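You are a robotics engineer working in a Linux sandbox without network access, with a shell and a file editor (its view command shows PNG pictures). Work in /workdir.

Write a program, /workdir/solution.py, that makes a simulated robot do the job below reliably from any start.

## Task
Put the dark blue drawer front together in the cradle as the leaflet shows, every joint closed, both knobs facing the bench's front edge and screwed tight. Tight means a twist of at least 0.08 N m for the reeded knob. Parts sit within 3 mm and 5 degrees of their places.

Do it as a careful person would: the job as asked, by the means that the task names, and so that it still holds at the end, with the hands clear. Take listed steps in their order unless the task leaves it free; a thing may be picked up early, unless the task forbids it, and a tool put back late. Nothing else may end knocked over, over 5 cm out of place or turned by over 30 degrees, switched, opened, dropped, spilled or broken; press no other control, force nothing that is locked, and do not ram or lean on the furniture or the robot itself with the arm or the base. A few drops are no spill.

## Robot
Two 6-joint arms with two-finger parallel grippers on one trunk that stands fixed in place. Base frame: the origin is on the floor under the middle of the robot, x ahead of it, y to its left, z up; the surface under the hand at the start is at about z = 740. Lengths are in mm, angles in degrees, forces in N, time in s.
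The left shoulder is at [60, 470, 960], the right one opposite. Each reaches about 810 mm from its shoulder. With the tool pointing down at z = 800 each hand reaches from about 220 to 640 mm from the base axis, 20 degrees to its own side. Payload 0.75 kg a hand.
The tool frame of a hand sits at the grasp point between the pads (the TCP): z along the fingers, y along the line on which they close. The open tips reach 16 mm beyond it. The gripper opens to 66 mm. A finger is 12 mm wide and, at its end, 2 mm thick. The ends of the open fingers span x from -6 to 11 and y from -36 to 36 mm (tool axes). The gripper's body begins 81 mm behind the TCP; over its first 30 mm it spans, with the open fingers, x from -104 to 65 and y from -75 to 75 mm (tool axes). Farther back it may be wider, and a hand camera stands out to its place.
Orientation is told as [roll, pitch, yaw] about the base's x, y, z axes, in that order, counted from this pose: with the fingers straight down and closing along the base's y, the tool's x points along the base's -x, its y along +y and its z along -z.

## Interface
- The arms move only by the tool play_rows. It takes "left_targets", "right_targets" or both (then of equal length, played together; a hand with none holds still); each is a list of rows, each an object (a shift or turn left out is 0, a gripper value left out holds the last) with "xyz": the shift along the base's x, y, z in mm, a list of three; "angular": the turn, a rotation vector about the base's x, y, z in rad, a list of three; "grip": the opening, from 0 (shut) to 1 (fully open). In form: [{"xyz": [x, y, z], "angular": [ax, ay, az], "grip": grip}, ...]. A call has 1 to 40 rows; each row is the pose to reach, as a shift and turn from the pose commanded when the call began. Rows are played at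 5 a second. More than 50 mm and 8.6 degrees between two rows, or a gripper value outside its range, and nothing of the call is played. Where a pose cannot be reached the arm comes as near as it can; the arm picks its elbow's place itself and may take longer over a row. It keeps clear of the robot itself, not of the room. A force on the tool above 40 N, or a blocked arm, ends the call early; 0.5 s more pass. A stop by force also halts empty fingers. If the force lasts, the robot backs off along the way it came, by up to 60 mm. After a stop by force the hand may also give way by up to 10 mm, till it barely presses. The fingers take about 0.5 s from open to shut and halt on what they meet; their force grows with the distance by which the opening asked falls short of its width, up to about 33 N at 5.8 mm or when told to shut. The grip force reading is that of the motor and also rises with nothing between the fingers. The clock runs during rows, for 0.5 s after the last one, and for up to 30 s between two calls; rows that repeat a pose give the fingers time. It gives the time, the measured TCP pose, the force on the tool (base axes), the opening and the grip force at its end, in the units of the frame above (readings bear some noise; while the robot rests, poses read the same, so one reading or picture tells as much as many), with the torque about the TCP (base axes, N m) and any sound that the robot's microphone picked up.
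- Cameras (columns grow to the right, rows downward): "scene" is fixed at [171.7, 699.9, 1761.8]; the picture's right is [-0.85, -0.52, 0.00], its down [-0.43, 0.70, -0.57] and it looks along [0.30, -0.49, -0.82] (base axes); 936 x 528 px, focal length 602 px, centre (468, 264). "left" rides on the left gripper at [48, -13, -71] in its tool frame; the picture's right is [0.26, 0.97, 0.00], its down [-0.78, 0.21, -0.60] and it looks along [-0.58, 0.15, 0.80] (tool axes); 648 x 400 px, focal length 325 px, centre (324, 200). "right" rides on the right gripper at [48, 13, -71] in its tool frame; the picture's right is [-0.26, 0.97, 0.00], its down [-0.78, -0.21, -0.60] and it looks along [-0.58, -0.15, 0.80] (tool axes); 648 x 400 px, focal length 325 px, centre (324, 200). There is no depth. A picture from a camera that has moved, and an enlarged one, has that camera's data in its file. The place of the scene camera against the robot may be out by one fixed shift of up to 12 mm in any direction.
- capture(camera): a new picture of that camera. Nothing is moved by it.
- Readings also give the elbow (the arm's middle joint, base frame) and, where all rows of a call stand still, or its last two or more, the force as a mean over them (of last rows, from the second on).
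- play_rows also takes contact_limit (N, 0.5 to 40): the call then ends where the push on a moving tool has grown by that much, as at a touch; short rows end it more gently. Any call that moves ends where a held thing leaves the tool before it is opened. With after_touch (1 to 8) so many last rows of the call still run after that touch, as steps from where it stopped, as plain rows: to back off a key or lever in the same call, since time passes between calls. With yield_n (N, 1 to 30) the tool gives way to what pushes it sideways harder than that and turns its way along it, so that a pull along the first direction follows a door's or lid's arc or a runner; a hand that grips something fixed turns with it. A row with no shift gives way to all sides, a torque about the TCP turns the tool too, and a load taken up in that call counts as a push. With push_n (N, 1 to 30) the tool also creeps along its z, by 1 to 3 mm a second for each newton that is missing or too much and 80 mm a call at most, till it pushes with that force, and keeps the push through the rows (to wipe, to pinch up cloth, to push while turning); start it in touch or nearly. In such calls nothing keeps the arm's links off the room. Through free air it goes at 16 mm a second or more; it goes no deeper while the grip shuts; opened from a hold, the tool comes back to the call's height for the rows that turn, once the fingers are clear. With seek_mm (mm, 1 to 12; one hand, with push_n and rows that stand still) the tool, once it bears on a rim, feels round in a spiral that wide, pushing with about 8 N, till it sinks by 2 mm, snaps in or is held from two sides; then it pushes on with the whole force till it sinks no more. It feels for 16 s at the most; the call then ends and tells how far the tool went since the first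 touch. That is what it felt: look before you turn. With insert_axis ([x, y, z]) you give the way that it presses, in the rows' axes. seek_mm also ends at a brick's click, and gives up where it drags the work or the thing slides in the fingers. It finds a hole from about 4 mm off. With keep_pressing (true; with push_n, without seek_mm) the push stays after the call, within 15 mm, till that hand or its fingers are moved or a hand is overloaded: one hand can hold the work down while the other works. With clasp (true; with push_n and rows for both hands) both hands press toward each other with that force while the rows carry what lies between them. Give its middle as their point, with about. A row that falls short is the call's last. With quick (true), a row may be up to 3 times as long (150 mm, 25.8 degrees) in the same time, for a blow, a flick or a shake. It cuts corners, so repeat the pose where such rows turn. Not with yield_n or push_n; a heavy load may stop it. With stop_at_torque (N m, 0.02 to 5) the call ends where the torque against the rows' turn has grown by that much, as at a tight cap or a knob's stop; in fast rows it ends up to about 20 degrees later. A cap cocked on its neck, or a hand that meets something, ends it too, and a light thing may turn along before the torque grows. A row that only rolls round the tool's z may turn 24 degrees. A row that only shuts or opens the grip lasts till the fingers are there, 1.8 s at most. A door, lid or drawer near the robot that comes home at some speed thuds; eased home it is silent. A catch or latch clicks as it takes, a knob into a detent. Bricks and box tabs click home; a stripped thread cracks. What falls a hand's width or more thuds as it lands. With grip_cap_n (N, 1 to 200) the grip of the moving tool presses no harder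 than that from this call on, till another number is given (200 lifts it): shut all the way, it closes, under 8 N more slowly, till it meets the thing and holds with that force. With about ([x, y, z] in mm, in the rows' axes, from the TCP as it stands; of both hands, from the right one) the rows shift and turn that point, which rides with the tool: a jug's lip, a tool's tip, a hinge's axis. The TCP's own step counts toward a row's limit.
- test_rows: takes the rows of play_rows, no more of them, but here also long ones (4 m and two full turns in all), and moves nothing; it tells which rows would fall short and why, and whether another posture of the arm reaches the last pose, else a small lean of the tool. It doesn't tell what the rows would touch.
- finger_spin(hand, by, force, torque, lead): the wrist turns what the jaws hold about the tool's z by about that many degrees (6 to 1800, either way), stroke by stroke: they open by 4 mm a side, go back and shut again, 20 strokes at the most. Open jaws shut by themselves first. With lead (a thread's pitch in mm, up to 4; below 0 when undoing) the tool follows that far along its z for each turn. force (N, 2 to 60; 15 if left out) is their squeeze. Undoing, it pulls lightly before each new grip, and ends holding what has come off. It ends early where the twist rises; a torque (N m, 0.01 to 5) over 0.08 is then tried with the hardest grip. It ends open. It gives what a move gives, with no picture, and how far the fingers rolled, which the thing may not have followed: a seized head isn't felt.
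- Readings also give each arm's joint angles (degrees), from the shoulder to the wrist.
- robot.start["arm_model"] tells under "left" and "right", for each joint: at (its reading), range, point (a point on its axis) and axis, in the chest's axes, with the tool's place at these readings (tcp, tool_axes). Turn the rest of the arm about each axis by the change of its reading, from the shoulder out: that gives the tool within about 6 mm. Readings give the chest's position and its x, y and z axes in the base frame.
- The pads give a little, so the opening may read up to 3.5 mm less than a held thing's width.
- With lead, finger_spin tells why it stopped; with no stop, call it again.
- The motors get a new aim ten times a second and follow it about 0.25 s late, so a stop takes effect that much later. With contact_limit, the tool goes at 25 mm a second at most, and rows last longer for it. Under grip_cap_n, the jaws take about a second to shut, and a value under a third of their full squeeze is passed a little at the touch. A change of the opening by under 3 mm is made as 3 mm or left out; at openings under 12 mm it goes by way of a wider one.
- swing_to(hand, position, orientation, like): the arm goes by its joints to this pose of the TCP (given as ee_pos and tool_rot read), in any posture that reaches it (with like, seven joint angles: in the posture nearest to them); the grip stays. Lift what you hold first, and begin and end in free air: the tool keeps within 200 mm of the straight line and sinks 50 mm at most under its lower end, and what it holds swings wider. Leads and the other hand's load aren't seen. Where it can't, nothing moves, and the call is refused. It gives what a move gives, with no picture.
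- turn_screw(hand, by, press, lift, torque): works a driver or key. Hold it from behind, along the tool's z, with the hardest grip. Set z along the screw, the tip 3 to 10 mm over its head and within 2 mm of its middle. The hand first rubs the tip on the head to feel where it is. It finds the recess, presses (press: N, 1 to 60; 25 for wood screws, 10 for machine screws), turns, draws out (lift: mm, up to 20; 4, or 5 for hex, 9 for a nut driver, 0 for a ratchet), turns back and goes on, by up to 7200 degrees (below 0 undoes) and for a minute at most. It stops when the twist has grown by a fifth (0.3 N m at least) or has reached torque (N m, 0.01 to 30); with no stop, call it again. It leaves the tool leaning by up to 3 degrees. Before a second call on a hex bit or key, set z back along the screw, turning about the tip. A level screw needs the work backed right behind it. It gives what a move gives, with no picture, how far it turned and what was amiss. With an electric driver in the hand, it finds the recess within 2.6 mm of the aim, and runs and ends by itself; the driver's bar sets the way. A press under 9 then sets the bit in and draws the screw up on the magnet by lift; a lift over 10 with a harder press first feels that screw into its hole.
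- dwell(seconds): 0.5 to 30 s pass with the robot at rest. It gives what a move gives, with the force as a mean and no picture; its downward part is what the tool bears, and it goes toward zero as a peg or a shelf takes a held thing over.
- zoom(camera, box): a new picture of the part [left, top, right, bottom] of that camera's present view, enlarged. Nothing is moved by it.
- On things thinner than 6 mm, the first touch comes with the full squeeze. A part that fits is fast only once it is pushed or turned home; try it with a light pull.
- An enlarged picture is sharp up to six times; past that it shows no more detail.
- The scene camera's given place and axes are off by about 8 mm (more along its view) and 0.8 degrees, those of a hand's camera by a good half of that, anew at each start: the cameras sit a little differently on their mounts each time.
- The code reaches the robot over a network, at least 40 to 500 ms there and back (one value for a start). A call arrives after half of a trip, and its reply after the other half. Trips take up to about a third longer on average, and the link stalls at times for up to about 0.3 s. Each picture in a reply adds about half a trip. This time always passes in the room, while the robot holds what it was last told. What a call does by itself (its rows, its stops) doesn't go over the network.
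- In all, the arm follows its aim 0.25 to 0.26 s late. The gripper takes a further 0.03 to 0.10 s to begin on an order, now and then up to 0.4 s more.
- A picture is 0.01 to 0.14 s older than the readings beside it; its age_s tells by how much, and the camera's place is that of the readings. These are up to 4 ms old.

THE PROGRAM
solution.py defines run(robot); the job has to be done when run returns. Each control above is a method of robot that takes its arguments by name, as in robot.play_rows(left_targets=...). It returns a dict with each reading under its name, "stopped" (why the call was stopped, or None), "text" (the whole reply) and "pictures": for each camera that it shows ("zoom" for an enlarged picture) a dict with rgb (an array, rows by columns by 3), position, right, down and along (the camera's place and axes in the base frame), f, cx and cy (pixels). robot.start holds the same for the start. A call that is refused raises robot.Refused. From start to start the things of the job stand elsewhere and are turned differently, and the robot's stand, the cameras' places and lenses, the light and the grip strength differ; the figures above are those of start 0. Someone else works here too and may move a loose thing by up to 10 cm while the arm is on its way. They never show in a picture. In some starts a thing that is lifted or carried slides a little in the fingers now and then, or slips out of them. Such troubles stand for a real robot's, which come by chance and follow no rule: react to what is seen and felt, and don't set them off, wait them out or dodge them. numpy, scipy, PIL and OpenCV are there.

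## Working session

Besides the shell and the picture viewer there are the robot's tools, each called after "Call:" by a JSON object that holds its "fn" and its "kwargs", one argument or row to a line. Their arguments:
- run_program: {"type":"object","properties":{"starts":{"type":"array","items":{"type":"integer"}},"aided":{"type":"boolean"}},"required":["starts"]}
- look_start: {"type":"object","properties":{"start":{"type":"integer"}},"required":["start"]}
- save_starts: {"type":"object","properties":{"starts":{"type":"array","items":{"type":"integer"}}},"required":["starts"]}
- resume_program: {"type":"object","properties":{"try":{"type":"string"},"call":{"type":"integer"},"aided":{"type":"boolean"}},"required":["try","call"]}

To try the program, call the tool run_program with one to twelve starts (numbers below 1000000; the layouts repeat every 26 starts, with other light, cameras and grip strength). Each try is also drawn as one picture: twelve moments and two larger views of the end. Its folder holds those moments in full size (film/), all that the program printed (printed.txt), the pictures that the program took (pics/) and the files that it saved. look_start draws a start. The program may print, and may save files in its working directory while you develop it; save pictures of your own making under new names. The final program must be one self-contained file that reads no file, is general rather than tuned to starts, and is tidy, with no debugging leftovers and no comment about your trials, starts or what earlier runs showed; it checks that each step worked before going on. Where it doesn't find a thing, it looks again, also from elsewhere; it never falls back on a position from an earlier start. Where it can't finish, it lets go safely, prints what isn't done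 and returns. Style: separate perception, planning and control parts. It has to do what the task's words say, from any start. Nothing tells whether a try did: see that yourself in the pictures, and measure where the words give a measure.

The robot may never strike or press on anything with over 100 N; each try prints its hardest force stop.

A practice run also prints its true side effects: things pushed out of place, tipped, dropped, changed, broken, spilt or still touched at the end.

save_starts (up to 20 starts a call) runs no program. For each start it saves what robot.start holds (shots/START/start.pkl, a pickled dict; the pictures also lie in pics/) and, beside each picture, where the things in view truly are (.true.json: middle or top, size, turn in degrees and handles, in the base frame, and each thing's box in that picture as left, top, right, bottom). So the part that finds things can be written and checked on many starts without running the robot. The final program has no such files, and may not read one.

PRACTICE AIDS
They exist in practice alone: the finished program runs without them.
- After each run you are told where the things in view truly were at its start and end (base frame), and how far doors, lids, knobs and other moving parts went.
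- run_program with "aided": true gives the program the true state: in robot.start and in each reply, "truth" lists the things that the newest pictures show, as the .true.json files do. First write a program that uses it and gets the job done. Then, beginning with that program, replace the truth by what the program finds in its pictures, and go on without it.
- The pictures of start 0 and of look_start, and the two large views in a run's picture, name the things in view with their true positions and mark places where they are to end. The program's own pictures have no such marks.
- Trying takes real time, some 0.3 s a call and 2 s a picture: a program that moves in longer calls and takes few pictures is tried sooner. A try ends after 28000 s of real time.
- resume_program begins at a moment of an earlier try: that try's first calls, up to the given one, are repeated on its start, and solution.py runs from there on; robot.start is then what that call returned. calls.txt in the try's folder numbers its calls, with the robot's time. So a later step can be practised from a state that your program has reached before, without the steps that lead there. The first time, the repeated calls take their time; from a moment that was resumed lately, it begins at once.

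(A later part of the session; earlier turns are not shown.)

```bash
cd /workdir && cat dev/e_search.py
```

```text
# ======================================================================================
# Perception: finding things anywhere on the bench
# ======================================================================================


def silhouette(picture, camera, placed):
    """A mask of the pixels that some (pose, shape) pairs cover."""
    mask = np.zeros(picture.size[::-1], np.uint8)
    for T, shape in placed:
        for solid in shape.solids:
            points = apply(inverse(camera) @ T, solid.points)
            a, b = points[solid.edges[:, 0]], points[solid.edges[:, 1]]
            cut = (a[:, 2] < 20) != (b[:, 2] < 20)
            share = (20 - a[cut, 2:]) / (b[cut, 2:] - a[cut, 2:])
            points = np.vstack([points[points[:, 2] >= 20], a[cut] + share * (b[cut] - a[cut])])
            if len(points) > 2:
                pixels = np.clip(picture.pixels(np.eye(4), points)[0], -30000, 30000).astype(np.int32)
                cv2.fillConvexPoly(mask, cv2.convexHull(pixels), 1)
    return mask


class BenchMap:
    """Some pictures laid over the bench: at a chosen height, where it shows paint, wood, brass or paper."""

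    CELL = 3.0
    XS, YS = np.arange(BENCH_FRONT - 30, 830, CELL), np.arange(-780, 820, CELL)

    def __init__(self, sights):
        """Each sight is a picture, its camera's pose and the mask of what hides the bench in it."""
        self.layers, self.maps = [], {}
        grid = self._grid(BENCH_Z)[15::6, ::6]
        for picture, camera, hidden in sights:
            free = 1 - cv2.dilate(hidden, np.ones((7, 7), np.uint8))
            pixels, depth = picture.pixels(camera, grid)
            pixels = pixels[picture.shows(pixels) & (depth > 0)].astype(int)
            pixels = pixels[free[pixels[:, 1], pixels[:, 0]] > 0]
            if len(pixels) > 5:
                colours = self._colours(picture.channels, picture.channels[pixels[:, 1], pixels[:, 0]])
                self.layers.append((picture, camera, colours * free[..., None]))

    @staticmethod
    def _colours(channels, samples):
        bench = np.median(samples[samples[:, 0] >= np.median(samples[:, 0])], axis=0)
        light = channels[..., 0] / bench[0]
        warmth = channels[..., 1] / (channels[..., 0] + 0.02) - bench[1] / (bench[0] + 0.02)
        green = channels[..., 2] / (channels[..., 0] + 0.02) - bench[2] / (bench[0] + 0.02)
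        paint = np.clip((-warmth - 0.1) / 0.1, 0, 1) * (light < 0.8) * (green < 0.15)
        wood = np.clip((warmth - 0.12) / 0.1, 0, 1) * (light > 0.35)
        brass = np.clip((warmth - 0.55) / 0.2, 0, 1) * (light > 0.1)
        paper = np.clip((-warmth - 0.05) / 0.03, 0, 1)
        return np.dstack([paint, wood * (1 - brass), brass, paper, np.ones_like(light)]).astype(np.float32)

    def _grid(self, height):
        return np.stack([*np.meshgrid(self.XS, self.YS, indexing="ij"), np.full((len(self.XS), len(self.YS)), height)], -1)

    def at(self, height):
        """Maps of the four colours from -1 (not there) through 0 (unseen) to 1."""
        if height not in self.maps:
            grid, total = self._grid(height), 0
            for picture, camera, colours in self.layers:
                pixels, depth = picture.pixels(camera, grid)
                steepness = (camera[2, 3] - height) / np.linalg.norm(grid - camera[:3, 3], axis=-1)
                weight = (depth > 0) * np.maximum(steepness, 0) ** 4 * np.minimum(picture.f / np.abs(depth), 1)
                total = total + weight[..., None] * cv2.remap(colours, pixels.astype(np.float32), None, cv2.INTER_LINEAR)
            total = total + np.zeros((*grid.shape[:2], 5))
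            self.maps[height] = ((2 * total[..., :4] - total[..., 4:]) / (total[..., 4:] + 0.003)).astype(np.float32)
        return self.maps[height]

    def bare(self, footprints):
        """Where the bench was seen with nothing on it or near, or nothing but things with these outlines."""
        colour, known = self.at(BENCH_Z + 10)[..., :3].max(-1), np.zeros((len(self.XS), len(self.YS)), np.uint8)
        for points in footprints:
            cv2.fillConvexPoly(known, cv2.convexHull(self.cells(points)[:, ::-1].astype(np.int32)), 1)
        near = cv2.dilate(known, np.ones((15, 15), np.uint8)) > 0
        return cv2.erode(((colour < -0.3) | (near & (colour < 0.3)) | (known > 0)).astype(np.uint8), np.ones((5, 5), np.uint8))

    @classmethod
    def cells(cls, points):
        return ((points[:, :2] - (cls.XS[0], cls.YS[0])) / cls.CELL).astype(int)

    def leaflet(self, middle):
        """The points of the bench that the leaflet covers or hides."""
        grid = self._grid(BENCH_Z)
        paper = (self.at(BENCH_Z)[..., 3] > 0.2) & (np.abs(grid[..., 1] - middle) < 720) & (grid[..., 0] > 400)
        paper = cv2.morphologyEx(paper.astype(np.uint8), cv2.MORPH_OPEN, np.ones((7, 7), np.uint8))
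        return grid[paper > 0]

    def match(self, pattern, count):
        """The best few (score, pose) pairs of a pattern."""
        values = self.at(pattern.height)[..., pattern.colour]
        rows, columns = np.nonzero(cv2.erode(values, np.ones((3, 3))) > 0.3)
        if not len(rows):
            return []
        border = pattern.reach // 2
        top, left = max(rows.min() - border, 0), max(columns.min() - border, 0)
        values = values[top:rows.max() + border + 1, left:columns.max() + border + 1]
        scores = np.array([cv2.filter2D(values, -1, kernel, borderType=cv2.BORDER_CONSTANT)
                           for kernel in pattern.kernels])
        best, turn, found = scores.max(0), scores.argmax(0), []
        for _ in range(count):
            i, j = np.unravel_index(best.argmax(), best.shape)
            place = pose(rot_z(pattern.turns[turn[i, j]]), (self.XS[top + i], self.YS[left + j], BENCH_Z))
            found.append((best[i, j], place @ pattern.rest))
            cv2.circle(best, (int(j), int(i)), int(pattern.apart / self.CELL), -1.0, -1)
        return found


class Pattern:
    """What a thing shows from above when it rests in some way: patches of its colour, and a rim without."""

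    def __init__(self, kind, attitude, lift, height, colour, patches, turns, apart, least=0.4):
        self.kind, self.colour, self.apart, self.least = kind, colour, apart, least
        self.rest, self.height, self.turns = pose(attitude, lift * EZ), BENCH_Z + height, np.array(turns) * DEG
        self.reach = int(max(np.hypot(abs(x) + a / 2 + 12, abs(y) + b / 2 + 12) for x, y, a, b in patches) / BenchMap.CELL)
        ticks = np.arange(-self.reach, self.reach + 1) * BenchMap.CELL
        xs, ys = np.meshgrid(ticks, ticks, indexing="ij")
        self.kernels = [self._kernel(xs * np.cos(t) + ys * np.sin(t), ys * np.cos(t) - xs * np.sin(t), patches)
                        for t in self.turns]

    @staticmethod
    def _kernel(xs, ys, patches):
        def area(x, y, a, b):
            cover = (np.clip((a / 2 - np.abs(xs - x)) / BenchMap.CELL + 0.5, 0, 1)
                     * np.clip((b / 2 - np.abs(ys - y)) / BenchMap.CELL + 0.5, 0, 1))
            return cover / cover.sum()

        kernel = 0
        for x, y, a, b in patches:
            rim = sum(area(x + s * (a / 2 + 6), y, 8, b) + area(x, y + s * (b / 2 + 6), a, 8) for s in (-1, 1))
            kernel = kernel + (area(x, y, a - 2, b - 2) / 2 - rim / 8) / len(patches)
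        return kernel.astype(np.float32)


PATTERNS = {
    "cradle": [Pattern(CRADLE, np.eye(3), 0, 34, 1,
                       [(0, s * 190, 60, 20) for s in (-1, 1)]
                       + [(t * 20.5, s * 125, 20, 70) for s in (-1, 1) for t in (-1, 1)], range(-40, 41, 2), 100, 0.15)],
    "rail": [Pattern(RAIL, np.eye(3), 22.5, 45, 0, [(0, 0, 20, 360)], range(-90, 90, 2), 25),
             Pattern(RAIL, FACE_UP, 10, 20, 0, [(0, 0, 45, 360)], range(-90, 90, 2), 40)],
    "panel": [Pattern(PANEL, FACE_UP, 10, 14, 0, [(0, 0, 118, 130)], range(-90, 90, 4), 80)],
    "upright": [Pattern(MUNTIN, FACE_UP, 10, 20, 0, [(0, 0, 100, 45)], range(-90, 90, 5), 40),
                Pattern(MUNTIN, rot_x(np.pi / 2), 22.5, 45, 0, [(0, 0, 20, 100)], range(-90, 90, 5), 25)],
    "knob": [Pattern(KNOB, FACE_UP, 0, 20, 2, [(0, 0, 26, 26)], (0, 45), 25)],
}
```

```bash
cd /workdir && cat dev/f_scene.py
```

```text
# ======================================================================================
# Perception: the scene as it is known
# ======================================================================================


class Thing:
    """A thing of the job. It lies loose, is held by a hand, or is placed in the cradle."""

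    def __init__(self, name, family, kind):
        self.name, self.family, self.kind, self.frame = name, family, kind, Frame(name)
        self.holder, self.grasp, self.placed = None, None, False
        self.grooves, self.identified = {}, family not in ("rail", "upright")


class Scene:
    """The things, the arms' true postures and the cameras' true places."""

    NUMBERS = {"rail": 2, "panel": 2, "upright": 3, "cradle": 1, "knob": 2}
    SCENE_CAMERA = spread(0.8, (10, 10, 16))

    def __init__(self, start):
        self.belief, self.things = Belief(), []
        self.names, self.balances = itertools.count(), {}
        self.tools, self.opening, self.q = {}, {}, {}
        for hand in SIDE:
            self.belief.put(hand, np.zeros(13), ToolFrame.ERRORS)
            self.belief.put(hand + " play", np.zeros(6), ToolFrame.PLAY)
            self.belief.put(hand + " camera", nominal_mount(hand), spread(0.4, (2.8, 2.8, 4.5)))
            self.tools[hand] = ToolFrame(hand, hand + " play", joint_angles(hand, tool_reading(start, hand)), 0)
        self.belief.put("scene camera", camera_reading(start["pictures"]["scene"]), self.SCENE_CAMERA)

    def read(self, q, opening):
        """Takes in the arms' readings."""
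        self.opening = dict(opening)
        for hand, tool in self.tools.items():
            travel = np.abs(q[hand] - tool.q)
            if travel.max() > 0.2 * DEG:
                self.belief.fade(tool.play, np.exp(-travel / (8 * DEG) - travel.max()), ToolFrame.PLAY)
                self.belief.loosen(hand, 0.02 * np.sqrt(min(travel.max(), 1)) * ToolFrame.ERRORS)
            tool.q, tool.torques = q[hand], Posture(hand, q[hand]).weight_torques(*self.load(hand))

    @property
    def cradle(self):
        return next((thing for thing in self.things if thing.kind is CRADLE), None)

    def held(self, hand):
        return next((thing for thing in self.things if thing.holder == hand), None)

    def load(self, hand):
        thing = self.held(hand)
        return (thing.kind.mass, self.belief.values[thing.name][:3, 3]) if thing else (0.0, np.zeros(3))

    def pose(self, thing):
        return self.belief.pose(thing.frame)

    def tool(self, hand):
        return self.belief.pose(self.tools[hand])

    def camera(self, name):
        return Frame(name + " camera", self.tools.get(name))

    def readings_for(self, hand, tool):
        """The joint readings at which the tool truly has this pose; None if it is out of reach."""
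        q = joint_angles(hand, shifted(tool, -self.belief.values[hand][10:]))
        if q is None:
            return None
        return q - self.tools[hand].slack(self.belief.values, Posture(hand, q).weight_torques(*self.load(hand)))

    def loose(self, family=None):
        return [t for t in self.things if not (t.placed or t.holder) and family in (None, t.family)]

    def missing(self):
        return [family for family, number in self.NUMBERS.items()
                if sum(thing.family == family for thing in self.things) < number]

    def add(self, family, kind, T, sigma):
        thing = Thing(f"{family} {next(self.names)}", family, kind)
        self.belief.put(thing.name, T, sigma)
        self.things.append(thing)
        return thing

    def remove(self, thing):
        """Forgets a thing, and whatever sits on it."""
        for child in [t for t in self.things if t.frame.parent is thing.frame]:
            self.remove(child)
        self.things.remove(thing)
        self.belief.drop(thing.name)

    def turn(self, thing, by):
        """Gives a held thing other axes, in which it looks the same."""
        self.belief.turn(thing.name, by)
        thing.grasp = thing.grasp.turned(inverse(by))

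    def attach(self, thing, parent, T, sigma):
        thing.frame.parent = parent
        self.belief.put(thing.name, T, sigma)

    def hold(self, hand, thing, grasp):
        """Notes that a hand has shut on a thing, which squares it and centres it between the pads."""
        T = self.belief.relative(thing.frame, self.tools[hand])[0]
        closing, spot = T[:3, :3] @ grasp.tool[:3, 1], apply(T, grasp.tool[:3, 3])
        if thing.kind is KNOB or grasp.swivels:
            closing, spot = unit(EY - T[1, 0] * T[:3, 0]), apply(T, grasp.tool[0, 3] * EX)
        square = rotation(cross(closing, EY))
        T = pose(square @ T[:3, :3], square @ (T[:3, 3] - spot) + spot * (1, 0, 1))
        thing.holder, thing.grasp, thing.placed = hand, grasp, False
        self.attach(thing, self.tools[hand], T, spread((1.2, 1.5, 1.2), (1.5, 0.8, 1.5), T[:3, :3].T))

    def let_go(self, thing):
        """Notes that a thing now rests on the bench."""
        thing.holder = thing.grasp = None
        self.attach(thing, None, self.pose(thing), spread(1, 1.2))

    def seat(self, thing, base, offset):
        """Notes that a thing now sits in its joint on another, though perhaps not quite home."""
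        thing.holder, thing.grasp, thing.placed = None, None, True
        self.attach(thing, base.frame, offset, spread(0.6, (0.5, 0.7, 2.5)))

    def sway(self):
        """Notes that the front may have leant over a little in its cradle, and its parts in their joints."""
        def lean(things, degrees, height):
            twist = degrees * DEG * np.r_[EY, cross(height * EZ, EY)]
            self.belief.loosen_together({t.name: np.linalg.solve(twists(values[t.name]), twist) for t in things})

        values = self.belief.values
        for rail in [t for t in self.things if t.placed and t.frame.parent is self.cradle.frame]:
            parts = [t for t in self.things if t.frame.parent is rail.frame]
            lean([rail], 1.2, PLATE + 10)
            lean(parts, 0.6, RAIL_HEIGHT / 2 - 5)
            for part in parts:
                lean([part], 0.4 if part.family == "upright" else 0.15, RAIL_HEIGHT / 2 - 5)

    # Views

    def robot_bodies(self, tools):
        bodies = []
        for hand, tool in tools.items():
            posture = Posture(hand, tool.q)
            bodies += [(Fixed(pose(None, side * self.opening[hand] / 2 * EY), tool), shape)
                       for side, shape in FINGERS.items()]
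            bodies += [(tool, HAND_BODY), (Fixed(posture.fore_frame), FOREARM_BODY),
                       (Fixed(posture.upper_frame), UPPER_ARM_BODY)]
        return bodies + [(None, ROBOT_BASE), (None, BENCH_TOP)]

    def view(self, camera, raw, zoomed=False, lasting=False):
        """A view of a new picture. A lasting one stays valid when the arms have moved on."""
        picture = Picture(raw, self.balances.get(camera) if zoomed else None)
        self.balances[camera] = picture.balance
        tools = self.tools
        if lasting:
            tools = {hand: ToolFrame(hand, tool.play, tool.q, tool.torques) for hand, tool in tools.items()}
            if camera in tools:
                tools[camera].play = f"past play {next(self.names)}"
                self.belief.put(tools[camera].play, np.zeros(6), ToolFrame.PLAY)
        return View(picture, Frame(camera + " camera", tools.get(camera)), self.robot_bodies(tools))

    def forget_views(self):
        for name in [name for name in self.belief.values if name.startswith("past play")]:
            self.belief.drop(name)

    def bodies(self):
        return [(thing.frame, thing.kind.shape) for thing in self.things]

    def fit(self, views, things, sweep=True):
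        bodies = self.bodies()
        return Fit(self.belief, [view.with_bodies(bodies) for view in views], [t.frame for t in things]).run(sweep)

    def place_camera(self, hand, view):
        """Finds where a hand's camera truly sits, from the fingers that it sees."""
        fingers = [frame for frame, shape in view.bodies
                   if shape in FINGERS.values() and frame.parent is view.camera.parent]
        name = hand + " camera"
        for scale in (1.0, 0.3):
            self.belief.put(name, self.belief.values[name], scale * spread(0.4, (2.8, 2.8, 4.5)))
            fit = Fit(self.belief, [view], fingers, 12).run()
            fit.accept()
        self.belief.loosen(name, spread(0.1, 0.3))
        return min(fit.support(finger)[0] for finger in fingers) > 0.5

    def track(self, views, watched):
        """Takes in some views; returns those of the watched things that they don't show where they should be."""
        rest = [thing for thing in self.things if thing not in watched]
        fit = self.fit(views, rest)
        found, expected = sum(fit.counts.values(), np.zeros(2))
        if found >= 0.5 * expected:
            fit.accept()
            for thing in self.loose():
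                if thing in rest and fit.support(thing.frame)[0] < 0.25 and 20 < fit.support(thing.frame)[1] < found:
                    self.remove(thing)
        return [thing for thing in watched if not self._follow(views, thing)]

    def _follow(self, views, thing):
        """Finds a thing again that may have slid a little, slid by more, or been turned."""
        before, usual = self.belief.state(), None
        best = (0.35 if thing.holder else 0.5, None)
        for start, size, handicap, enough in self._guesses(thing):
            if best[0] > enough:
                break
            self.belief.values[thing.name] = before[0][thing.name] @ start
            self.belief.loosen(thing.name, self._slide_doubt(thing, size))
            fit = self.fit(views, [thing])
            found, expected = fit.counts[thing.frame]
            usual = expected if usual is None else usual
            score = found / max(expected, usual, 1) - handicap * (1 + 30 / (found + 10))
            if usual <= 8:
                score = bool(thing.holder or thing.placed) - handicap
            if score > best[0]:
                fit.accept()
                best = (score, self.belief.state())
            self.belief.restore(before)
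        self.belief.restore(best[1] or before)
        return bool(best[1])

    def _guesses(self, thing):
        """Where a thing may be: a move in its axes, a doubt, a handicap, and the score that makes the guess needless."""
        yield np.eye(4), 0.4, 0, 1
        yield np.eye(4), 5, 0.045, 0.93
        pivots = [pose(R) for R in (rot_z(np.pi / 2), np.eye(3), rot_x(np.pi / 2))]
        if thing.holder:
            pivots = [inverse(self.belief.values[thing.name])] + pivots[:thing.grasp.swivels]
        for angle, pivot in itertools.product((15, -15, 30, -30, 45, -45)[:6 if thing.holder else 2], pivots):
            yield pivot @ pose(rot_y(angle * DEG)) @ inverse(pivot), 5, 0.15, 0.6

    def _slide_doubt(self, thing, size):
        if not thing.holder:
            return spread((0.4 * size, 0.4 * size, size), size, self.pose(thing)[:3, :3].T)
        root = spread((0.3 * size, size, 0.3 * size), (size, 0.2 * size, size), self.belief.values[thing.name][:3, :3].T)
        rocks = thing.kind is KNOB
        return np.c_[root, spread(size * np.array([2 * thing.grasp.swivels, rocks, rocks]), 0)]

    # Telling parts apart

    @staticmethod
    def narrow_face(thing, side):
        """A narrow long face of a rail or upright: its normal and a grid of points across and along it."""
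        normal, along = (side * EZ, 130 * EY) if thing.family == "rail" else (side * EY, 40 * EZ)
        return normal, 22.5 * normal + np.arange(-8, 9)[:, None, None] * EX + np.linspace(-1, 1, 15)[:, None] * along

    def read_grooves(self, view, thing):
        """Notes for each narrow face that the view shows well whether it has the dark stripe of a groove."""
        T, camera = self.pose(thing), self.belief.pose(view.camera)
        placed = [(self.belief.pose(frame), shape) for frame, shape in self.bodies() + view.bodies]
        for side in (-1, 1):
            normal, points = self.narrow_face(thing, side)
            pixels, depth = view.picture.pixels(camera, apply(T, points))
            lips = pixels[[0, -1]].reshape(-1, 2)
            met = first_hits(camera[:3, 3], view.picture.rays(camera, lips), placed)[0]
            shown = ((np.abs(met - depth[[0, -1]].ravel()) < 2) & view.picture.shows(lips, 2)).reshape(2, -1).all(0)
            sight = apply(inverse(T), camera[:3, 3]) - points[8]
            shown &= (np.abs(sight[:, 0]) < 1.6 * sight @ normal) & (np.linalg.norm(pixels[0] - pixels[-1], axis=1) > 11)
            if shown.sum() >= 4:
                profile = view.picture.read(pixels[:, shown])[..., 0].mean(1)
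                dip = min(profile[k] / min(profile[1:k].max(), profile[k + 1:-1].max()) for k in range(4, 13))
                thing.grooves.setdefault(side, []).append(dip)

    def grooved(self, thing, side):
        """Whether a narrow face has a groove; None if that isn't known."""
        dip = np.median(thing.grooves.get(side, [0.6]))
        return None if 0.5 < dip < 0.7 else bool(dip < 0.6)

    def identify(self):
        """Settles each rail's and upright's kind and which way round it lies; returns the faces still to be seen."""
        unseen = []
        for thing in self.loose("rail") + self.loose("upright"):
            faces = {side: self.grooved(thing, side) for side in (-1, 1)}
            kinds = [t.kind for t in self.things if t.family == "upright" and t is not thing and t.identified]
            one_groove = thing.family == "rail" or MUNTIN in kinds or False in faces.values()
            if thing.identified:
                continue
            if thing.family == "upright" and (all(faces.values()) or kinds.count(STILE) == 2):
                thing.kind, thing.identified = MUNTIN, True
            elif one_groove and faces[-1] != faces[1]:
                thing.kind, thing.identified = RAIL if thing.family == "rail" else STILE, True
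                if faces[-1] or faces[1] is False:
                    self.belief.turn(thing.name, HALF_TURN_X)
            else:
                unseen += [(thing, side) for side in (-1, 1) if faces[side] is None or faces[-1] is faces[1] is False]
                continue
            return self.identify()
        return unseen

    # Finding things

    def bench_map(self, views):
        sights = []
        for view in views:
            camera = self.belief.pose(view.camera)
            placed = [(self.belief.pose(frame), shape) for frame, shape in view.bodies + self.bodies()
                      if shape is not BENCH_TOP and shape is not CRADLE.shape]
            sights.append((view.picture, camera, silhouette(view.picture, camera, placed)))
        return BenchMap(sights)

    def relax(self, share):
        """Forgets a share of what is known of the cameras and of where things are."""
        for hand in SIDE:
            self.belief.loosen(hand, share * ToolFrame.ERRORS)
        self.belief.loosen("scene camera", share * self.SCENE_CAMERA)
        for thing in self.things:
            if thing.frame.parent is None:
                self.belief.loosen(thing.name, share * self._rest_doubt(thing.family, self.pose(thing), 5, 12))

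    def align(self, view):
        """Corrects a camera's pose by the things known so far; False if it shows too little of them."""
        fit = self.fit([view], self.things)
        found, expected = sum(fit.counts.values(), np.zeros(2))
        if found < max(0.65 * expected, 25):
            return False
        fit.accept()
        self.relax(0.1)
        return True

    def survey(self, views):
        """Finds what is missing, taking in each view as soon as known things tie it to the others."""
        tied, rest = [], list(views)
        while rest:
            fresh = [view for view in rest if self.align(view)] if self.things else rest[:1]
            if not fresh:
                break
            tied, rest = tied + fresh, [view for view in rest if view not in fresh]
            self._refit(tied)
            self.discover(tied if self.things else fresh)
        self._refit(tied)
        self.discover(tied)
        self._review(tied)
        return tied

    def _review(self, views):
        """Forgets each placed part that the views don't bear out, provided that it turns up elsewhere."""
        placed = [thing for thing in self.things if thing.placed and thing.kind is not CRADLE]
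        fit = placed and self.fit(views, placed, False)
        for thing in placed:
            share, count = fit.support(thing.frame)
            if thing in self.things and share < 0.4 and count > 10:
                things, state = list(self.things), self.belief.state()
                self.remove(thing)
                self.discover(views)
                if thing.family in self.missing():
                    self.things = things
                    self.belief.restore(state)

    def _refit(self, views):
        """Fits everything anew to some views, and forgets the loose things that they don't bear out."""
        if self.things:
            self.relax(0.5)
            fit = self.fit(views, self.things, False)
            fit.accept()
            for thing in self.loose():
                share, count = fit.support(thing.frame)
                if share < 0.7 and count > 8:
                    self.remove(thing)

    def discover(self, views):
        """Looks for all missing things in some views, the large ones first."""
        for family in self.missing():
            while family in self.missing():
                bench = self.bench_map(views)
                matches = sorted(((score, T, pattern.kind) for pattern in PATTERNS[family]
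                                  for score, T in bench.match(pattern, 3) if score > pattern.least),
                                 key=lambda match: -match[0])
                best = (0.65, None)
                for _, T, kind in matches:
                    for turn in (0, np.pi / 2) if kind is PANEL else (0,):
                        trial = self._try(views, family, kind, pose(rot_z(turn) @ T[:3, :3], T[:3, 3]))
                        best = max(best, trial, key=lambda b: b[0])
                    if best[0] > 0.9:
                        break
                if best[1] is None:
                    break
                self._adopt(views[0].camera, family, *best[1:])

    @staticmethod
    def _rest_doubt(family, T, turn, shift):
        tilt, up = {"panel": (5, 6), "cradle": (0.02, 0.05)}.get(family, (0.5, 0.5))
        return spread((tilt, tilt, turn), (shift, shift, up), T[:3, :3].T)

    def _try(self, views, family, kind, T):
        """How well a thing fits the views when it lies about like this: a score, its kind, pose and doubt."""
        before = self.belief.state()
        self.belief.cov *= 0.02
        thing = self.add(family, kind, T, self._rest_doubt(family, T, 2.5, 3.5))
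        fit = self.fit(views, [thing]).run(False)
        fit.accept()
        share, count = fit.support(thing.frame)
        T, doubt = self.pose(thing), np.linalg.cholesky(self.belief.doubt(thing.frame))
        self.things.remove(thing)
        self.belief.restore(before)
        return (kind is CRADLE or not self._occupied(kind, T)) * share * count / (count + 2), kind, T, doubt

    def _adopt(self, camera, family, kind, T, doubt):
        """Takes in a new thing, whose pose is known as that camera sees it."""
        thing = self.add(family, kind, T, self._rest_doubt(family, T, 15, 80))
        thing.placed = kind is CRADLE
        self.belief.observe(thing.frame, camera, inverse(self.belief.pose(camera)) @ T,
                            np.c_[2 * doubt, spread((3, 3, 0), (0, 0, 30), T[:3, :3].T)])
        self._lay_flat(thing)

    def _occupied(self, kind, T):
        points = apply(T, kind.blocks[0][0] + 0.5 * (kind.probes - kind.blocks[0][0]))
        return any(np.any(np.all(np.abs(apply(inverse(self.pose(thing)), points) - centre) < half, axis=1))
                   for thing in self.things if thing.kind is not CRADLE for centre, half in thing.kind.blocks[:1])

    def _lay_flat(self, thing):
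        """Takes a part that lies nearly flat on the bench to lie exactly so."""
        T = self.pose(thing)
        up = np.round(T[2, :3])
        if T[2, :3] @ up > np.cos(1.5 * DEG) and np.abs(up).sum() == 1:
            flat = pose(rotation(cross(T[:3, :3] @ up, EZ)) @ T[:3, :3], T[:3, 3])
            height = apply(flat, thing.kind.probes)[:, 2].min() - BENCH_Z
            if abs(height) < 2.5:
                self.belief.observe(thing.frame, None, shifted(flat, -height * EZ),
                                    spread((0.2, 0.2, 40), (50, 50, 0.3), T[:3, :3].T))
```

```bash
cd /workdir && sed -n 1,300p dev/g_plan.py
```

```text
# ======================================================================================
# Planning: keeping clear of things
# ======================================================================================

USUAL_LOW = np.array([-160, -95, 30, -163, 18, -165]) * DEG
USUAL_HIGH = np.array([160, 62, 165, 163, 108, 165]) * DEG
AT_WORK, IN_TRANSIT = np.array([7.0, 0.4, -1.0, 0.0]), np.array([25.0, 18.0, 15.0, 55.0])
RANDOM = np.random.default_rng(0)


def strain(q):
    """A cost that grows from 0 to 1 for each joint that nears an end of its usual range."""
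    return (np.clip(1 - np.minimum(q - USUAL_LOW, USUAL_HIGH - q) / (22 * DEG), 0, 1) ** 2).sum()


def block_distances(points, blocks):
    """The distance of each point from the nearest of some blocks (axes, centres and half sizes)."""
    axes, centres, halves = blocks
    beyond = np.abs((points - centres[:, None]) @ axes) - halves[:, None]
    outside = np.maximum(beyond, 0)
    return (np.sqrt(np.einsum("bpk,bpk->bp", outside, outside)) + np.minimum(beyond.max(2), 0)).min(0)


def stacked(placed):
    """The blocks of some (pose, blocks) pairs as three arrays."""
    rows = [(T[:3, :3], apply(T, centre), half) for T, blocks in placed for centre, half in blocks]
    return [np.array(column) for column in zip(*rows)]


class Arm:
    """An arm at true joint angles q, with its opening and the kind of thing that it holds at `hold`."""

    LINKS = np.array([(1 - t, t, 0) for t in (0.4, 0.6, 0.8, 1)] + [(0, 1 - t, t) for t in (0.17, 0.33, 0.5, 0.67, 0.83)])
    LINK_RADIUS = 48.0

    def __init__(self, hand, q, shift, opening, kind=None, hold=None):
        self.hand, self.q, self.shift, self.opening, self.kind, self.hold = hand, q, shift, opening, kind, hold
        self.posture = Posture(hand, q)
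        self.tool = shifted(self.posture.tool, shift)

    def at(self, q):
        return Arm(self.hand, q, self.shift, self.opening, self.kind, self.hold)

    def reaching(self, tool, slack=0.0):
        """The arm with its tool at this pose, or None if that is out of its usual range."""
        q = joint_angles(self.hand, shifted(tool, -self.shift))
        if q is None or (q < USUAL_LOW - slack).any() or (q > USUAL_HIGH + slack).any():
            return None
        return self.at(q)

    def holding(self, opening, kind=None, hold=None):
        return Arm(self.hand, self.q, self.shift, opening, kind, hold)

    def balls(self):
        """Centres and radii that cover the links, the hand, the fingers and the load, and where these start."""
        joints = np.array([self.posture.shoulder, self.posture.elbow, self.posture.wrist]) + self.shift
        spheres = HAND_SPHERES[self.hand]
        local = [spheres[:, :3]] + [probes + side * self.opening / 2 * EY for side, probes in FINGER_PROBES.items()]
        centres = np.vstack([self.LINKS @ joints, apply(self.tool, np.vstack(local))])
        starts = [0, len(self.LINKS) + len(spheres), len(centres)]
        centres = np.vstack([centres, apply(self.tool @ self.hold, self.kind.probes) if self.kind else [1e4 * EZ]])
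        radii = np.zeros(len(centres))
        radii[:starts[1]] = np.r_[np.full(len(self.LINKS), self.LINK_RADIUS), spheres[:, 3]]
        return centres, radii, starts

    def from_itself(self):
        """How far the hand's outer parts and the load are from the arm's own links."""
        centres, radii, starts = self.balls
        links, outer = len(self.LINKS), np.r_[starts[1] - 4:starts[1], starts[2]:len(centres)]
        return (cdist(centres[outer], centres[:links - 1]).min(1) - radii[outer]).min() - self.LINK_RADIUS

    def from_arm(self, arm):
        """The distance of each of this arm's balls from another arm and its load."""
        centres, radii, starts = arm.balls
        distances = (cdist(self.balls[0], centres[:starts[2]]) - np.maximum(radii[:starts[2]], 4)).min(1)
        distances[:self.balls[2][1]] -= 6
        if arm.kind:
            distances = np.minimum(distances, block_distances(self.balls[0], stacked([(arm.tool @ arm.hold, arm.kind.blocks)])))
        return distances


class Workspace:
    """What the arms must keep clear of: the bench, the things, each other and whatever stands behind the things."""

    YS = np.arange(-1000.0, 1001, 20)
    FIXED = [PLATFORM, (np.array([BENCH_FRONT + 500, 0, BENCH_Z - 50]), np.array([500, 1500, 50]))]
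    LEVERS = np.array([750, 750, 550, 330, 350, 200])

    def __init__(self, things, arms, back, middle):
        """things maps each thing that isn't held to its pose; back is the x of the free space's end for each y."""
        self.things, self.arms, self.back, self.middle = things, arms, back, middle
        self.blocks = stacked([(np.eye(4), self.FIXED)] + [(T, thing.kind.blocks) for thing, T in things.items()])

    def with_thing(self, thing, T=None):
        """The same with a thing put elsewhere, or taken away."""
        things = {t: P for t, P in {**self.things, thing: T}.items() if P is not None}
        return Workspace(things, self.arms, self.back, self.middle)

    def with_arms(self, *arms):
        return Workspace(self.things, arms, self.back, self.middle)

    def clearance(self, arm):
        """The free distance round an arm's body, its fingers and its load, and how far over the bench the load is."""
        centres, radii, starts = arm.balls
        x, y, z = centres.T
        free = np.minimum(block_distances(centres, self.blocks), 760 - np.abs(y - self.middle))
        free = np.minimum(free, np.maximum(0.9 * (np.interp(y, self.YS, self.back) - x) + 0.45 * (z - BENCH_Z), z - 1030))
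        for near in self.arms:
            if near.hand != arm.hand:
                free = np.minimum(free, arm.from_arm(near))
        clear = np.minimum.reduceat(free - radii, starts)
        clear[0] = min(clear[0], arm.from_itself() + 10)
        return np.r_[clear, x[starts[2]:].mean() - BENCH_FRONT if arm.kind else np.inf]

    def along(self, arm, tools, need, slack=0.0):
        """The arm at each of some tool poses and its least clearance; None if one is out of reach or too tight."""
        arms = []
        for tool in tools:
            arms.append(arm.reaching(tool, slack))
            if arms[-1] is None or np.abs(arms[-1].q - arms[0].q).max() > 2:
                return None
        least = np.full(4, np.inf)
        for step in arms:
            least = np.minimum(least, self.clearance(step))
            if (least < need).any():
                return None
        return arms, least

    def stroke(self, arm):
        """The angles of the last joint between which the hand can roll freely, in the clockwise order."""
        ends, need = [], min(AT_WORK[0] + 3, self.clearance(arm)[0] - 2)
        for step in np.array([-1, 1]) * SIDE[arm.hand] * 6 * DEG:
            q = arm.q
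            while abs(q[5] + step) < 168 * DEG and self.clearance(arm.at(q + step * np.eye(6)[5]))[0] > need:
                q = q + step * np.eye(6)[5]
            ends.append(q[5])
        return ends

    def _share_free(self, arm, start, end, need):
        """The share of a straight move of the joints that is free."""
        length, done, safe = np.abs(end - start) @ self.LEVERS + 1e-6, 0.0, 0.0
        while True:
            spare = (self.clearance(arm.at(start + done * (end - start))) - need).min()
            if spare < 0:
                return safe
            if done == 1:
                return 1.0
            safe, done = done, min(1.0, done + max(1.5 * spare, 20) / length)

    def route(self, arm, goal):
        """Joint angles that lead the arm to the goal by free straight moves, or None."""
        need = np.minimum(IN_TRANSIT, np.minimum(self.clearance(arm), self.clearance(arm.at(goal))) - 2)
        if self._share_free(arm, arm.q, goal, need) == 1:
            return [goal]
        trees = [[[arm.q]], [[goal]]]
        for count in range(600):
            width = min(0.15 + count / 150, 1) * np.array([0.6, 0.6, 0.6, 1.2, 0.7, 1.5])
            target = arm.q + RANDOM.random() * (goal - arm.q) + width * (RANDOM.normal(size=6) - (0, 0.6, 0.3, 0, 0, 0))
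            target, paths = np.clip(target, USUAL_LOW, USUAL_HIGH), {}
            for k in (count % 2, 1 - count % 2):
                path = min(trees[k], key=lambda nodes: np.abs(nodes[-1] - target) @ self.LEVERS)
                share = self._share_free(arm, path[-1], target, need)
                if share < 1:
                    share *= 0.8
                target = path[-1] + share * (target - path[-1])
                paths[k] = path + [target]
                if share > 0.05:
                    trees[k].append(paths[k])
            if share == 1:
                return self._shortened(arm, paths[0] + paths[1][-2::-1], need)[1:]
        return None

    def _shortened(self, arm, path, need):
        for _ in range(4):
            k = 1
            while k < len(path) - 1:
                before, after = path[k - 1], path[k + 1]
                eased = (path[k] + (before + after) / 2) / 2
                if self._share_free(arm, before, after, need) == 1:
                    del path[k]
                    continue
                if self._share_free(arm, before, eased, need) == self._share_free(arm, eased, after, need) == 1:
                    path[k] = eased
                k += 1
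        return path


# ======================================================================================
# Planning: grasps
# ======================================================================================


class Grasp:
    """A way to hold a part: the tool's pose in the part's axes, the way in, the part's width there and a cost."""

    def __init__(self, tool, into, width, cost, planned=True):
        self.tool, self.hold, self.into, self.width, self.cost = tool, inverse(tool), into, width, cost
        self.opening, self.planned = min(width + 18, FULL_OPENING), planned

    @property
    def swivels(self):
        """Whether this is a hold on a panel's stud, round which the panel turns easily."""
        return self.width < 6

    def measured(self, hold):
        """The same grasp with the part where it truly sits in the hand."""
        return Grasp(inverse(hold), self.into, self.width, self.cost, False)

    def turned(self, turn):
        """The grasp that a turn of the part's axes makes of this one."""
        return Grasp(turn @ self.tool, turn[:3, :3] @ self.into, self.width, self.cost, self.planned)

    def approach(self, T):
        """The tool's poses on a part at T, and on the way out from there; a level way out soon bends up."""
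        way = -T[:3, :3] @ unit(self.into + self.tool[:3, 2])
        level = abs(way[2]) < 0.15 and self.width < 45
        return [shifted(T @ self.tool, by) for by in (0, 20 * way, 22 * way + 45 * EZ if level else 48 * way)]


def pinches(centre, into, closing, room, width, leans, cost=0.0, off_axis=3.5):
    """Grasps on a spot, with fingertips that go `room` beyond it, leaning about the line on which they close."""
    grasps = []
    for flip, lean in itertools.product((-1, 1), {sign * lean * DEG for lean in leans for sign in (-1, 1)}):
        R = rotation(lean * closing) @ axes_from(into, flip * closing)
        beyond = min((room - 5 * abs(np.sin(lean))) / np.cos(lean), 14)
        grasps.append(Grasp(pose(R, centre - R @ (off_axis, 0, 16 - beyond)), into, width, cost + 0.8 * lean ** 2))
    return grasps


def rail_grasps():
    grasps = []
    for s, y in itertools.product((-1, 1), (0, -28, 28)):
        grasps += pinches(np.array([0, y, s * 9]), -s * EZ, EX, 13, 20, (0, 15, 30, 45), abs(y) / 50)
        grasps += pinches(y * EY, -s * EX, EZ, 7.5, 45, (0, 20, 35), abs(y) / 50)
    return grasps


def upright_grasps():
    grasps = []
    for s in (-1, 1):
        for z in (0, -18, 18):
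            grasps += pinches(z * EZ, -s * EX, EY, 7.5, 45, (0, 15, 27, 40), abs(z) / 100)
        grasps += pinches(s * 30 * EZ, -s * EZ, EX, 12, 20, (0, 20, 40, 55, 70))
    return grasps


def panel_grasps():
    grasps = []
    for turn in np.arange(0, 180, 22.5) * DEG:
        grasps += pinches(-11.4 * EX, EX, rot_x(turn) @ EY, 6.4, 5, (0, 15, 28, 40))
    for s in (-1, 1):
        grasps += pinches(s * 43 * EZ, -s * EZ, EX, 12, 8, (0, 20, 35, 50))
    return grasps


def knob_grasps():
    return [grasp for turn in np.arange(0, 180, 30) * DEG
            for grasp in pinches(-22 * EX, EX, rot_x(turn) @ EY, 9, KNOB_WIDTH, (0, 20, 35), off_axis=0)]


GRASPS = {"rail": rail_grasps(), "upright": upright_grasps(), "panel": panel_grasps(), "knob": knob_grasps()}
KNOB_GRIP = 28.5
STEADYING_GRASPS = [grasp for y in range(-160, 161, 40)
                    for grasp in pinches(np.array([0, y, -9]), EZ, EX, 13, 20, (0, 20, 35, 45, 55))]
SCREWING_GRASPS = [Grasp(pose(axes_from(EX, rot_x(turn * DEG) @ EY), -KNOB_GRIP * EX), EX, KNOB_WIDTH, 0)
                   for turn in range(0, 360, 30)]


# ======================================================================================
# Planning: how a part gets to its place
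# ======================================================================================


class Slot:
    """A place of the finished front: a pose on another slot's part, reached by going along `way`.

    On its way the part goes into something at each of its entries: a distance from home, with the direction
    in which the fit is close there. The parts in the slots `guides` lead it, a push takes it as far as `stop`,
    and a knob is then started on its thread by way of `rolls`.
    """

    def __init__(self, title, kind, base, offset, entries, guides=(), way=-EZ, stop=0.0):
        self.title, self.kind, self.base, self.offset, self.way = title, kind, base, offset, way
        self.entries, self.depth, self.guides, self.stop = entries, max(entries, default=0), guides, stop
        self.thing, self.fast, self.rolls = None, False, [roll * DEG for roll in (30, 60, 90) if kind is KNOB]
        self.family = "upright" if kind in (STILE, MUNTIN) else kind.name

    def nominal(self, cradle):
        """The part's pose in the finished front, for a cradle at this pose."""
        return self.base.nominal(cradle) @ self.offset if self.base else cradle

    def leading_points(self):
        """The points of the part that enter first."""
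        ahead = self.kind.probes @ (self.way @ self.offset[:3, :3])
        return self.kind.probes[ahead > ahead.max() - 1]

    def raised(self, lift):
```

```bash
cd /workdir && sed -n 301,600p dev/g_plan.py
```

```text
        """The part's pose on its base when it is still so far from home."""
        return shifted(self.offset, -lift * self.way)

    def staging(self):
        """The part's pose on its base at the end of its way through free air."""
        return shifted(self.raised(self.depth + 12), (25 + 25 * self.way[0]) * EZ)

    def socket(self, poses):
        """The pose that the base would have if the guides, whose poses are given by thing, stood on it exactly."""
        if not self.guides:
            return poses(self.base.thing)
        points = np.array([(0, y, z) for z in (-60, 60) for y in (-12, 12)])
        return best_fit(np.vstack([apply(slot.offset, points) for slot in self.guides]),
                        np.vstack([apply(poses(slot.thing), points) for slot in self.guides]),
                        np.tile([0.1, 0.1, 1, 1], len(self.guides)))

    def nudges(self, entry):
        """The shifts with which to try an entry, one after the other."""
        close = self.entries[entry]
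        return [a * close + b * cross(self.way, close)
                for a, b in ((0, 0), (0, 0), (1.6, 0), (-1.6, 0), (0, 1.6), (0, -1.6), (3, 0), (-3, 0))]


def assembly():
    """The leaflet's steps, each a list of slots; the first slot is the cradle itself."""
    height, mortise = (RAIL_HEIGHT + UPRIGHT_HEIGHT) / 2, {TENON: EX, TENON - GROOVE: EY}
    cradle = Slot("cradle", CRADLE, None, None, {})
    rail = Slot("bottom rail", RAIL, cradle, pose(None, (PLATE + RAIL_HEIGHT / 2) * EZ), {22: EX})
    stiles = [Slot(hand + " stile", STILE, rail, pose(rot_z(np.pi * (s < 0)), (0, -s * STILE_Y, height)), mortise)
              for hand, s in SIDE.items()]
    muntin = Slot("muntin", MUNTIN, rail, pose(None, height * EZ), mortise)
    panels = [Slot(hand + " panel", PANEL, rail, pose(None, (0, -s * PANEL_Y, height)), {129: EY, 109: EX}, [stile, muntin])
              for (hand, s), stile in zip(SIDE.items(), stiles)]
    top = Slot("top rail", RAIL, rail, shifted(HALF_TURN_X, 2 * height * EZ), mortise, stiles + [muntin])
    knobs = [Slot(hand + " knob", KNOB, panel, pose(None, -4 * EX), {STUD: EZ}, way=EX, stop=THREAD - 1)
             for hand, panel in zip(SIDE, panels)]
    return [[cradle], [rail], stiles, [muntin], panels, [top], knobs]


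class Option:
    """A way to do something with one hand, and what it costs."""

    def __init__(self, cost, arm, grasp, **details):
        self.cost, self.arm, self.grasp = cost, arm, grasp
        self.__dict__.update(details)


def cheapest(options):
    return min((option for option in options if option), key=lambda option: option.cost, default=None)


def effort(arms, clear):
    """The cost of some postures and of their least clearance."""
    return max(strain(arm.q) for arm in arms) + 1.5 * np.exp(-(clear[0] - AT_WORK[0]) / 12)


class Planner:
    """Chooses hands, grasps and meeting places for one part that is to go into one slot."""

    def __init__(self, space, thing, slot=None, avoid=()):
        self.space, self.arms = space.with_arms(*avoid).with_thing(thing), {arm.hand: arm for arm in space.arms}
        self.thing, self.slot, self.grasps = thing, slot, GRASPS[thing.family]

    def reach(self, hand, grasp, T, slack=0.0):
        """Going in to the part at T with open fingers, or out again. Fingers that have held it are clear of it."""
        arm, tools = self.arms[hand].holding(grasp.opening), grasp.approach(T)
        if not arm.reaching(tools[0], slack):
            return None
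        going = (self.space.with_thing(self.thing, T) if grasp.planned else self.space).along(arm, tools, AT_WORK, slack)
        return going and Option(grasp.cost + effort(*going), going[0][-1], grasp, pose=T, at=going[0][0])

    def pick(self, hand, grasp, T, slack=0.0):
        """Taking the part from where it rests at T."""
        option = self.reach(hand, grasp, T, slack)
        lifting = option and self.space.along(option.at.holding(grasp.width, self.thing.kind, grasp.hold),
                                              [shifted(T @ grasp.tool, 45 * EZ)], AT_WORK, slack)
        if not lifting:
            return None
        option.cost += max(strain(lifting[0][0].q) - strain(option.at.q), 0)
        return option

    def put(self, hand, grasp, slack=0.0):
        """The best way to bring the part home in this grasp; `turn` is the symmetry that it uses."""
        slot, options = self.slot, []
        if slot.kind is KNOB and grasp.tool[0, 2] < np.cos(28 * DEG):
            return None
        arm, base = self.arms[hand].holding(grasp.width, slot.kind, grasp.hold), self.space.things[slot.base.thing]
        poses = [slot.offset, slot.staging(), slot.raised(slot.depth / 2), slot.raised(slot.depth + 12)]
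        poses += [slot.offset @ pose(rot_x(roll)) for roll in slot.rolls]
        for turn in slot.kind.symmetries:
            going = self.space.along(arm, [base @ T @ turn @ grasp.tool for T in poses], AT_WORK - (0, 0, np.inf, 0), slack)
            leaving = going and self.reach(hand, grasp, base @ poses[-1 if slot.kind is KNOB else 0] @ turn, slack)
            if leaving:
                options.append(Option(max(effort(*going), leaving.cost - grasp.cost), going[0][1], grasp, turn=turn))
        return cheapest(options)

    def puts(self):
        options = [self.put(hand, grasp) for hand in SIDE for grasp in self.grasps] if self.slot else []
        return {(option.arm.hand, option.grasp): option for option in options if option}

    def picks(self, T):
        options = [self.pick(hand, grasp, T) for hand in SIDE for grasp in self.grasps]
        return sorted(filter(None, options), key=lambda option: option.cost)

    def direct(self, picks):
        """The best of some picks after which the same hand can put the part home."""
        return cheapest(Option(pick.cost + self.puts[key].cost, pick.arm, pick.grasp, pose=pick.pose)
                        for pick in picks if (key := (pick.arm.hand, pick.grasp)) in self.puts)

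    def best_pick(self, T):
        """The pick that leads home best: directly, through the other hand, or else by way of the bench."""
        picks = self.picks(T)
        options = [self.direct(picks)]
        if not options[0] or options[0].cost > 2:
            for hand in SIDE:
                for pick in [pick for pick in picks if pick.arm.hand == hand][:8]:
                    meeting = self.handover(hand, pick.grasp, 150)
                    if meeting:
                        options.append(Option(1.5 + pick.cost + meeting.cost, pick.arm, pick.grasp, pose=T))
        return cheapest(options) or cheapest(Option(pick.cost + 6, pick.arm, pick.grasp, pose=T) for pick in picks)

    def handover(self, hand, grasp, tries=700):
        """Where the part, held in this grasp, can pass to the other hand in a grasp that leads home."""
        takers = [put for (taker, _), put in self.puts.items() if taker != hand and not put.grasp.swivels
                  and self._compatible(hand, grasp, put.grasp)]
        takers = sorted(takers, key=lambda put: put.cost + put.grasp.cost)[:10]
        giver, taker, meetings = self.arms[hand].holding(grasp.width, self.thing.kind, grasp.hold), self.arms[other(hand)], []
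        for _ in range(tries * bool(takers)):
            R = axes_from(RANDOM.normal((0.3, 0.7 * SIDE[hand], -0.5), 0.4), RANDOM.normal(size=3))
            T = pose(R @ grasp.hold[:3, :3], RANDOM.uniform((335, -110, 860), (470, 110, 1060)))
            first = giver.reaching(T @ grasp.tool)
            for put in takers if first else ():
                second = taker.reaching(T @ put.grasp.tool)
                if second:
                    cost = put.cost + put.grasp.cost + strain(first.q) + strain(second.q) + (T[2, 3] - 860) / 400
                    meetings.append(Option(cost, first, put.grasp, pose=T))
        for meeting in sorted(meetings, key=lambda option: option.cost)[:60]:
            T, taking = meeting.pose, meeting.grasp
            if (self.space.clearance(meeting.arm) < IN_TRANSIT + 5).any():
                continue
            coming = self.space.with_arms(meeting.arm).along(taker.holding(taking.opening), taking.approach(T), AT_WORK + (3, 4, 0, 0))
            holder = coming and coming[0][0].holding(taking.width)
            if coming and self.space.with_arms(holder).along(giver.holding(grasp.opening), grasp.approach(T), AT_WORK):
                return meeting
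        return None

    def _compatible(self, hand, grasp, taking):
        """Whether two hands can be on the part in these grasps at once."""
        def points(hand, grasp):
            tips = [probes + side * grasp.opening / 2 * EY for side, probes in FINGER_PROBES.items()]
            balls = np.vstack([HAND_SPHERES[hand] + (0, 0, 0, 7)] + [np.c_[tip, np.full(len(tip), 7)] for tip in tips])
            return apply(grasp.tool, balls[:, :3]), balls[:, 3]

        (a, ra), (b, rb) = points(hand, grasp), points(other(hand), taking)
        return (cdist(a, b) - ra[:, None] - rb).min() > 3

    def regrasp(self, T):
        """A hold on the part, which stands in its slot at T, in which it can be brought home."""
        options = []
        for (hand, _), put in self.puts.items():
            option = self.reach(hand, put.grasp.turned(put.turn), T, 4 * DEG)
            options.append(option and Option(option.cost + put.cost, option.arm, option.grasp))
        return cheapest(options)

    def resting_place(self, hand, grasp, is_bare):
        """Where to lay the part down so that it is out of the way and easy to take; with less care if need be."""
        kind, options = self.thing.kind, []
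        others = [column[len(Workspace.FIXED):] for column in self.space.blocks]
        for count in range(24000):
            careless = count > 14000
            if careless and options or sum(option.cost < 1.6 + len(options) / 40 for option in options) >= 4:
                break
            attitude = kind.rests[count % len(kind.rests)]
            place = RANDOM.uniform((BENCH_FRONT + 25, -560, 0), (640, 560, 8 * careless))
            T = pose(rot_z(RANDOM.uniform(-np.pi, np.pi)) @ attitude,
                     place + (0, self.space.middle, BENCH_Z - (kind.probes @ attitude[2]).min()))
            points = apply(T, kind.probes)
            if not is_bare(points) or block_distances(points, others).min() < (8 if careless else 22):
                continue
            down = self.pick(hand, grasp, T, 8 * DEG * careless)
            if down:
                picks = (self.pick(*key, T) for key in self.puts or itertools.product(SIDE, self.grasps))
                onward = (self.direct if self.slot else cheapest)(filter(None, picks))
                cost = down.cost + (onward.cost if onward else 7) + abs(place[1]) / 800
                options.append(Option(cost, down.arm, grasp, pose=T))
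        return cheapest(options)


def screwing(space, slot, rail, cradle):
    """How to screw a slot's knob tight: an option for the hand that turns it, and one for the other on the top rail."""
    panel = slot.base.nominal(cradle)
    planner, turners = Planner(space.with_thing(slot.base.thing, panel), slot.thing), []
    for hand, grasp in itertools.product(SIDE, SCREWING_GRASPS):
        option = planner.reach(hand, grasp, panel @ slot.raised(THREAD / 2), 8 * DEG)
        if option:
            start, end = planner.space.stroke(option.at)
            option.cost += 3 - abs(end - start) + 0.3 * abs(option.at.q[5] - (start + end) / 2)
            option.sweep = [option.at.at(np.r_[option.at.q[:5], roll]) for roll in np.linspace(start, end, 7)]
            turners.append(option)
    plans = []
    for turner in filter(None, (cheapest(option for option in turners if option.arm.hand == hand) for hand in SIDE)):
        planner, holders = Planner(space, rail, None, turner.sweep + [turner.arm]), []
        for grasp in STEADYING_GRASPS:
            option = planner.reach(other(turner.arm.hand), grasp, space.things[rail])
            if option:
                option.cost += abs(option.at.tool[1, 3] - turner.at.tool[1, 3] - 30) / 150
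                holders.append(option)
        holder = cheapest(holders)
        plans.append((turner.cost + (holder.cost if holder else 6), turner, holder))
    return min(plans, key=lambda plan: plan[0])[1:] if plans else (None, None)


def built(space, slots, cradle):
    """The workspace as it will be when some more slots are filled."""
    for slot in slots:
        if not slot.thing:
            space = space.with_thing(Thing(slot.title, slot.family, slot.kind), slot.nominal(cradle))
    return space


def shut_in(space, thing, slots, cradle):
    """Whether a loose part lies where some slots are, or would be hard to take once they are filled."""
    T = space.things[thing]
    places = stacked([(shifted(slot.nominal(cradle), lift * EZ), slot.kind.blocks) for slot in slots for lift in (0, 30)])
    if block_distances(apply(T, thing.kind.probes), places).min() < 8:
        return True
    later = cheapest(Planner(built(space, slots, cradle), thing).picks(T))
    if later and later.cost < 1.5:
        return False
    now = cheapest(Planner(space, thing).picks(T))
    return bool(now) and (not later or later.cost > now.cost + 0.5)


def obstacles(space, thing):
    """The loose parts without which a part could be taken."""
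    T = space.things[thing]
    return [part for part, there in space.things.items() if part is not thing and not part.placed
            and gap(there, T)[0] < 320 and Planner(space.with_thing(part), thing).picks(T)]


def viewpoint(space, arm, mount, points, hidden, facing=None, across=None, nearest=130):
    """A posture from which the arm's camera sees some points.

    hidden(arm, eye) tells the share of them that is hidden. The camera stands within 50 degrees of the
    direction `facing`, and rather at a right angle to the direction `across`.
    """
    centre, options = points.mean(0), []
    aim = rot_x(-12 * DEG)
    for _ in range(2500):
        direction, distance = unit(RANDOM.normal(size=3)), nearest * RANDOM.uniform(1, 1.8) ** 2
        direction[2] = abs(direction[2])
        if facing is not None:
            direction = unit(facing + 0.75 * direction)
        camera = pose(axes_from(-direction, RANDOM.normal(size=3)) @ aim, centre + distance * direction)
        there = arm.reaching(camera @ inverse(mount))
        if there:
            cost = distance / 200 + strain(there.q) + np.abs(there.q - arm.q) @ Workspace.LEVERS / 2500
            cost += direction[2] ** 2 + (0 if across is None else 1.5 * (direction @ across) ** 2)
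            options.append(Option(cost, there, None, eye=camera[:3, 3]))
    best = None
    for option in sorted(options, key=lambda option: option.cost):
        if best and option.cost > best.cost:
            break
        if (space.clearance(option.arm) > IN_TRANSIT + 3).all():
            option.cost += 4 * hidden(option.arm, option.eye)
            best = cheapest([best, option])
    return best and best.arm


def free_depth(things, leaflet):
    """For each y of Workspace.YS: up to which x the bench is free, judged by the leaflet and by what lies before it."""
    def aside(points, margin):
        return np.maximum(np.abs(Workspace.YS[:, None] - points[:, 1]) - margin, 0)

    points = np.vstack([apply(T, thing.kind.probes) for thing, T in things.items()])
    used = np.maximum((points[:, 0] + 15 - 0.5 * aside(points, 60)).max(1), np.median(points[:, 0]) + 60)
    if len(leaflet) < 200:
        return used
    return np.clip((leaflet[:, 0] - 15 + 0.8 * aside(leaflet, 40)).min(1), used, 800)
```

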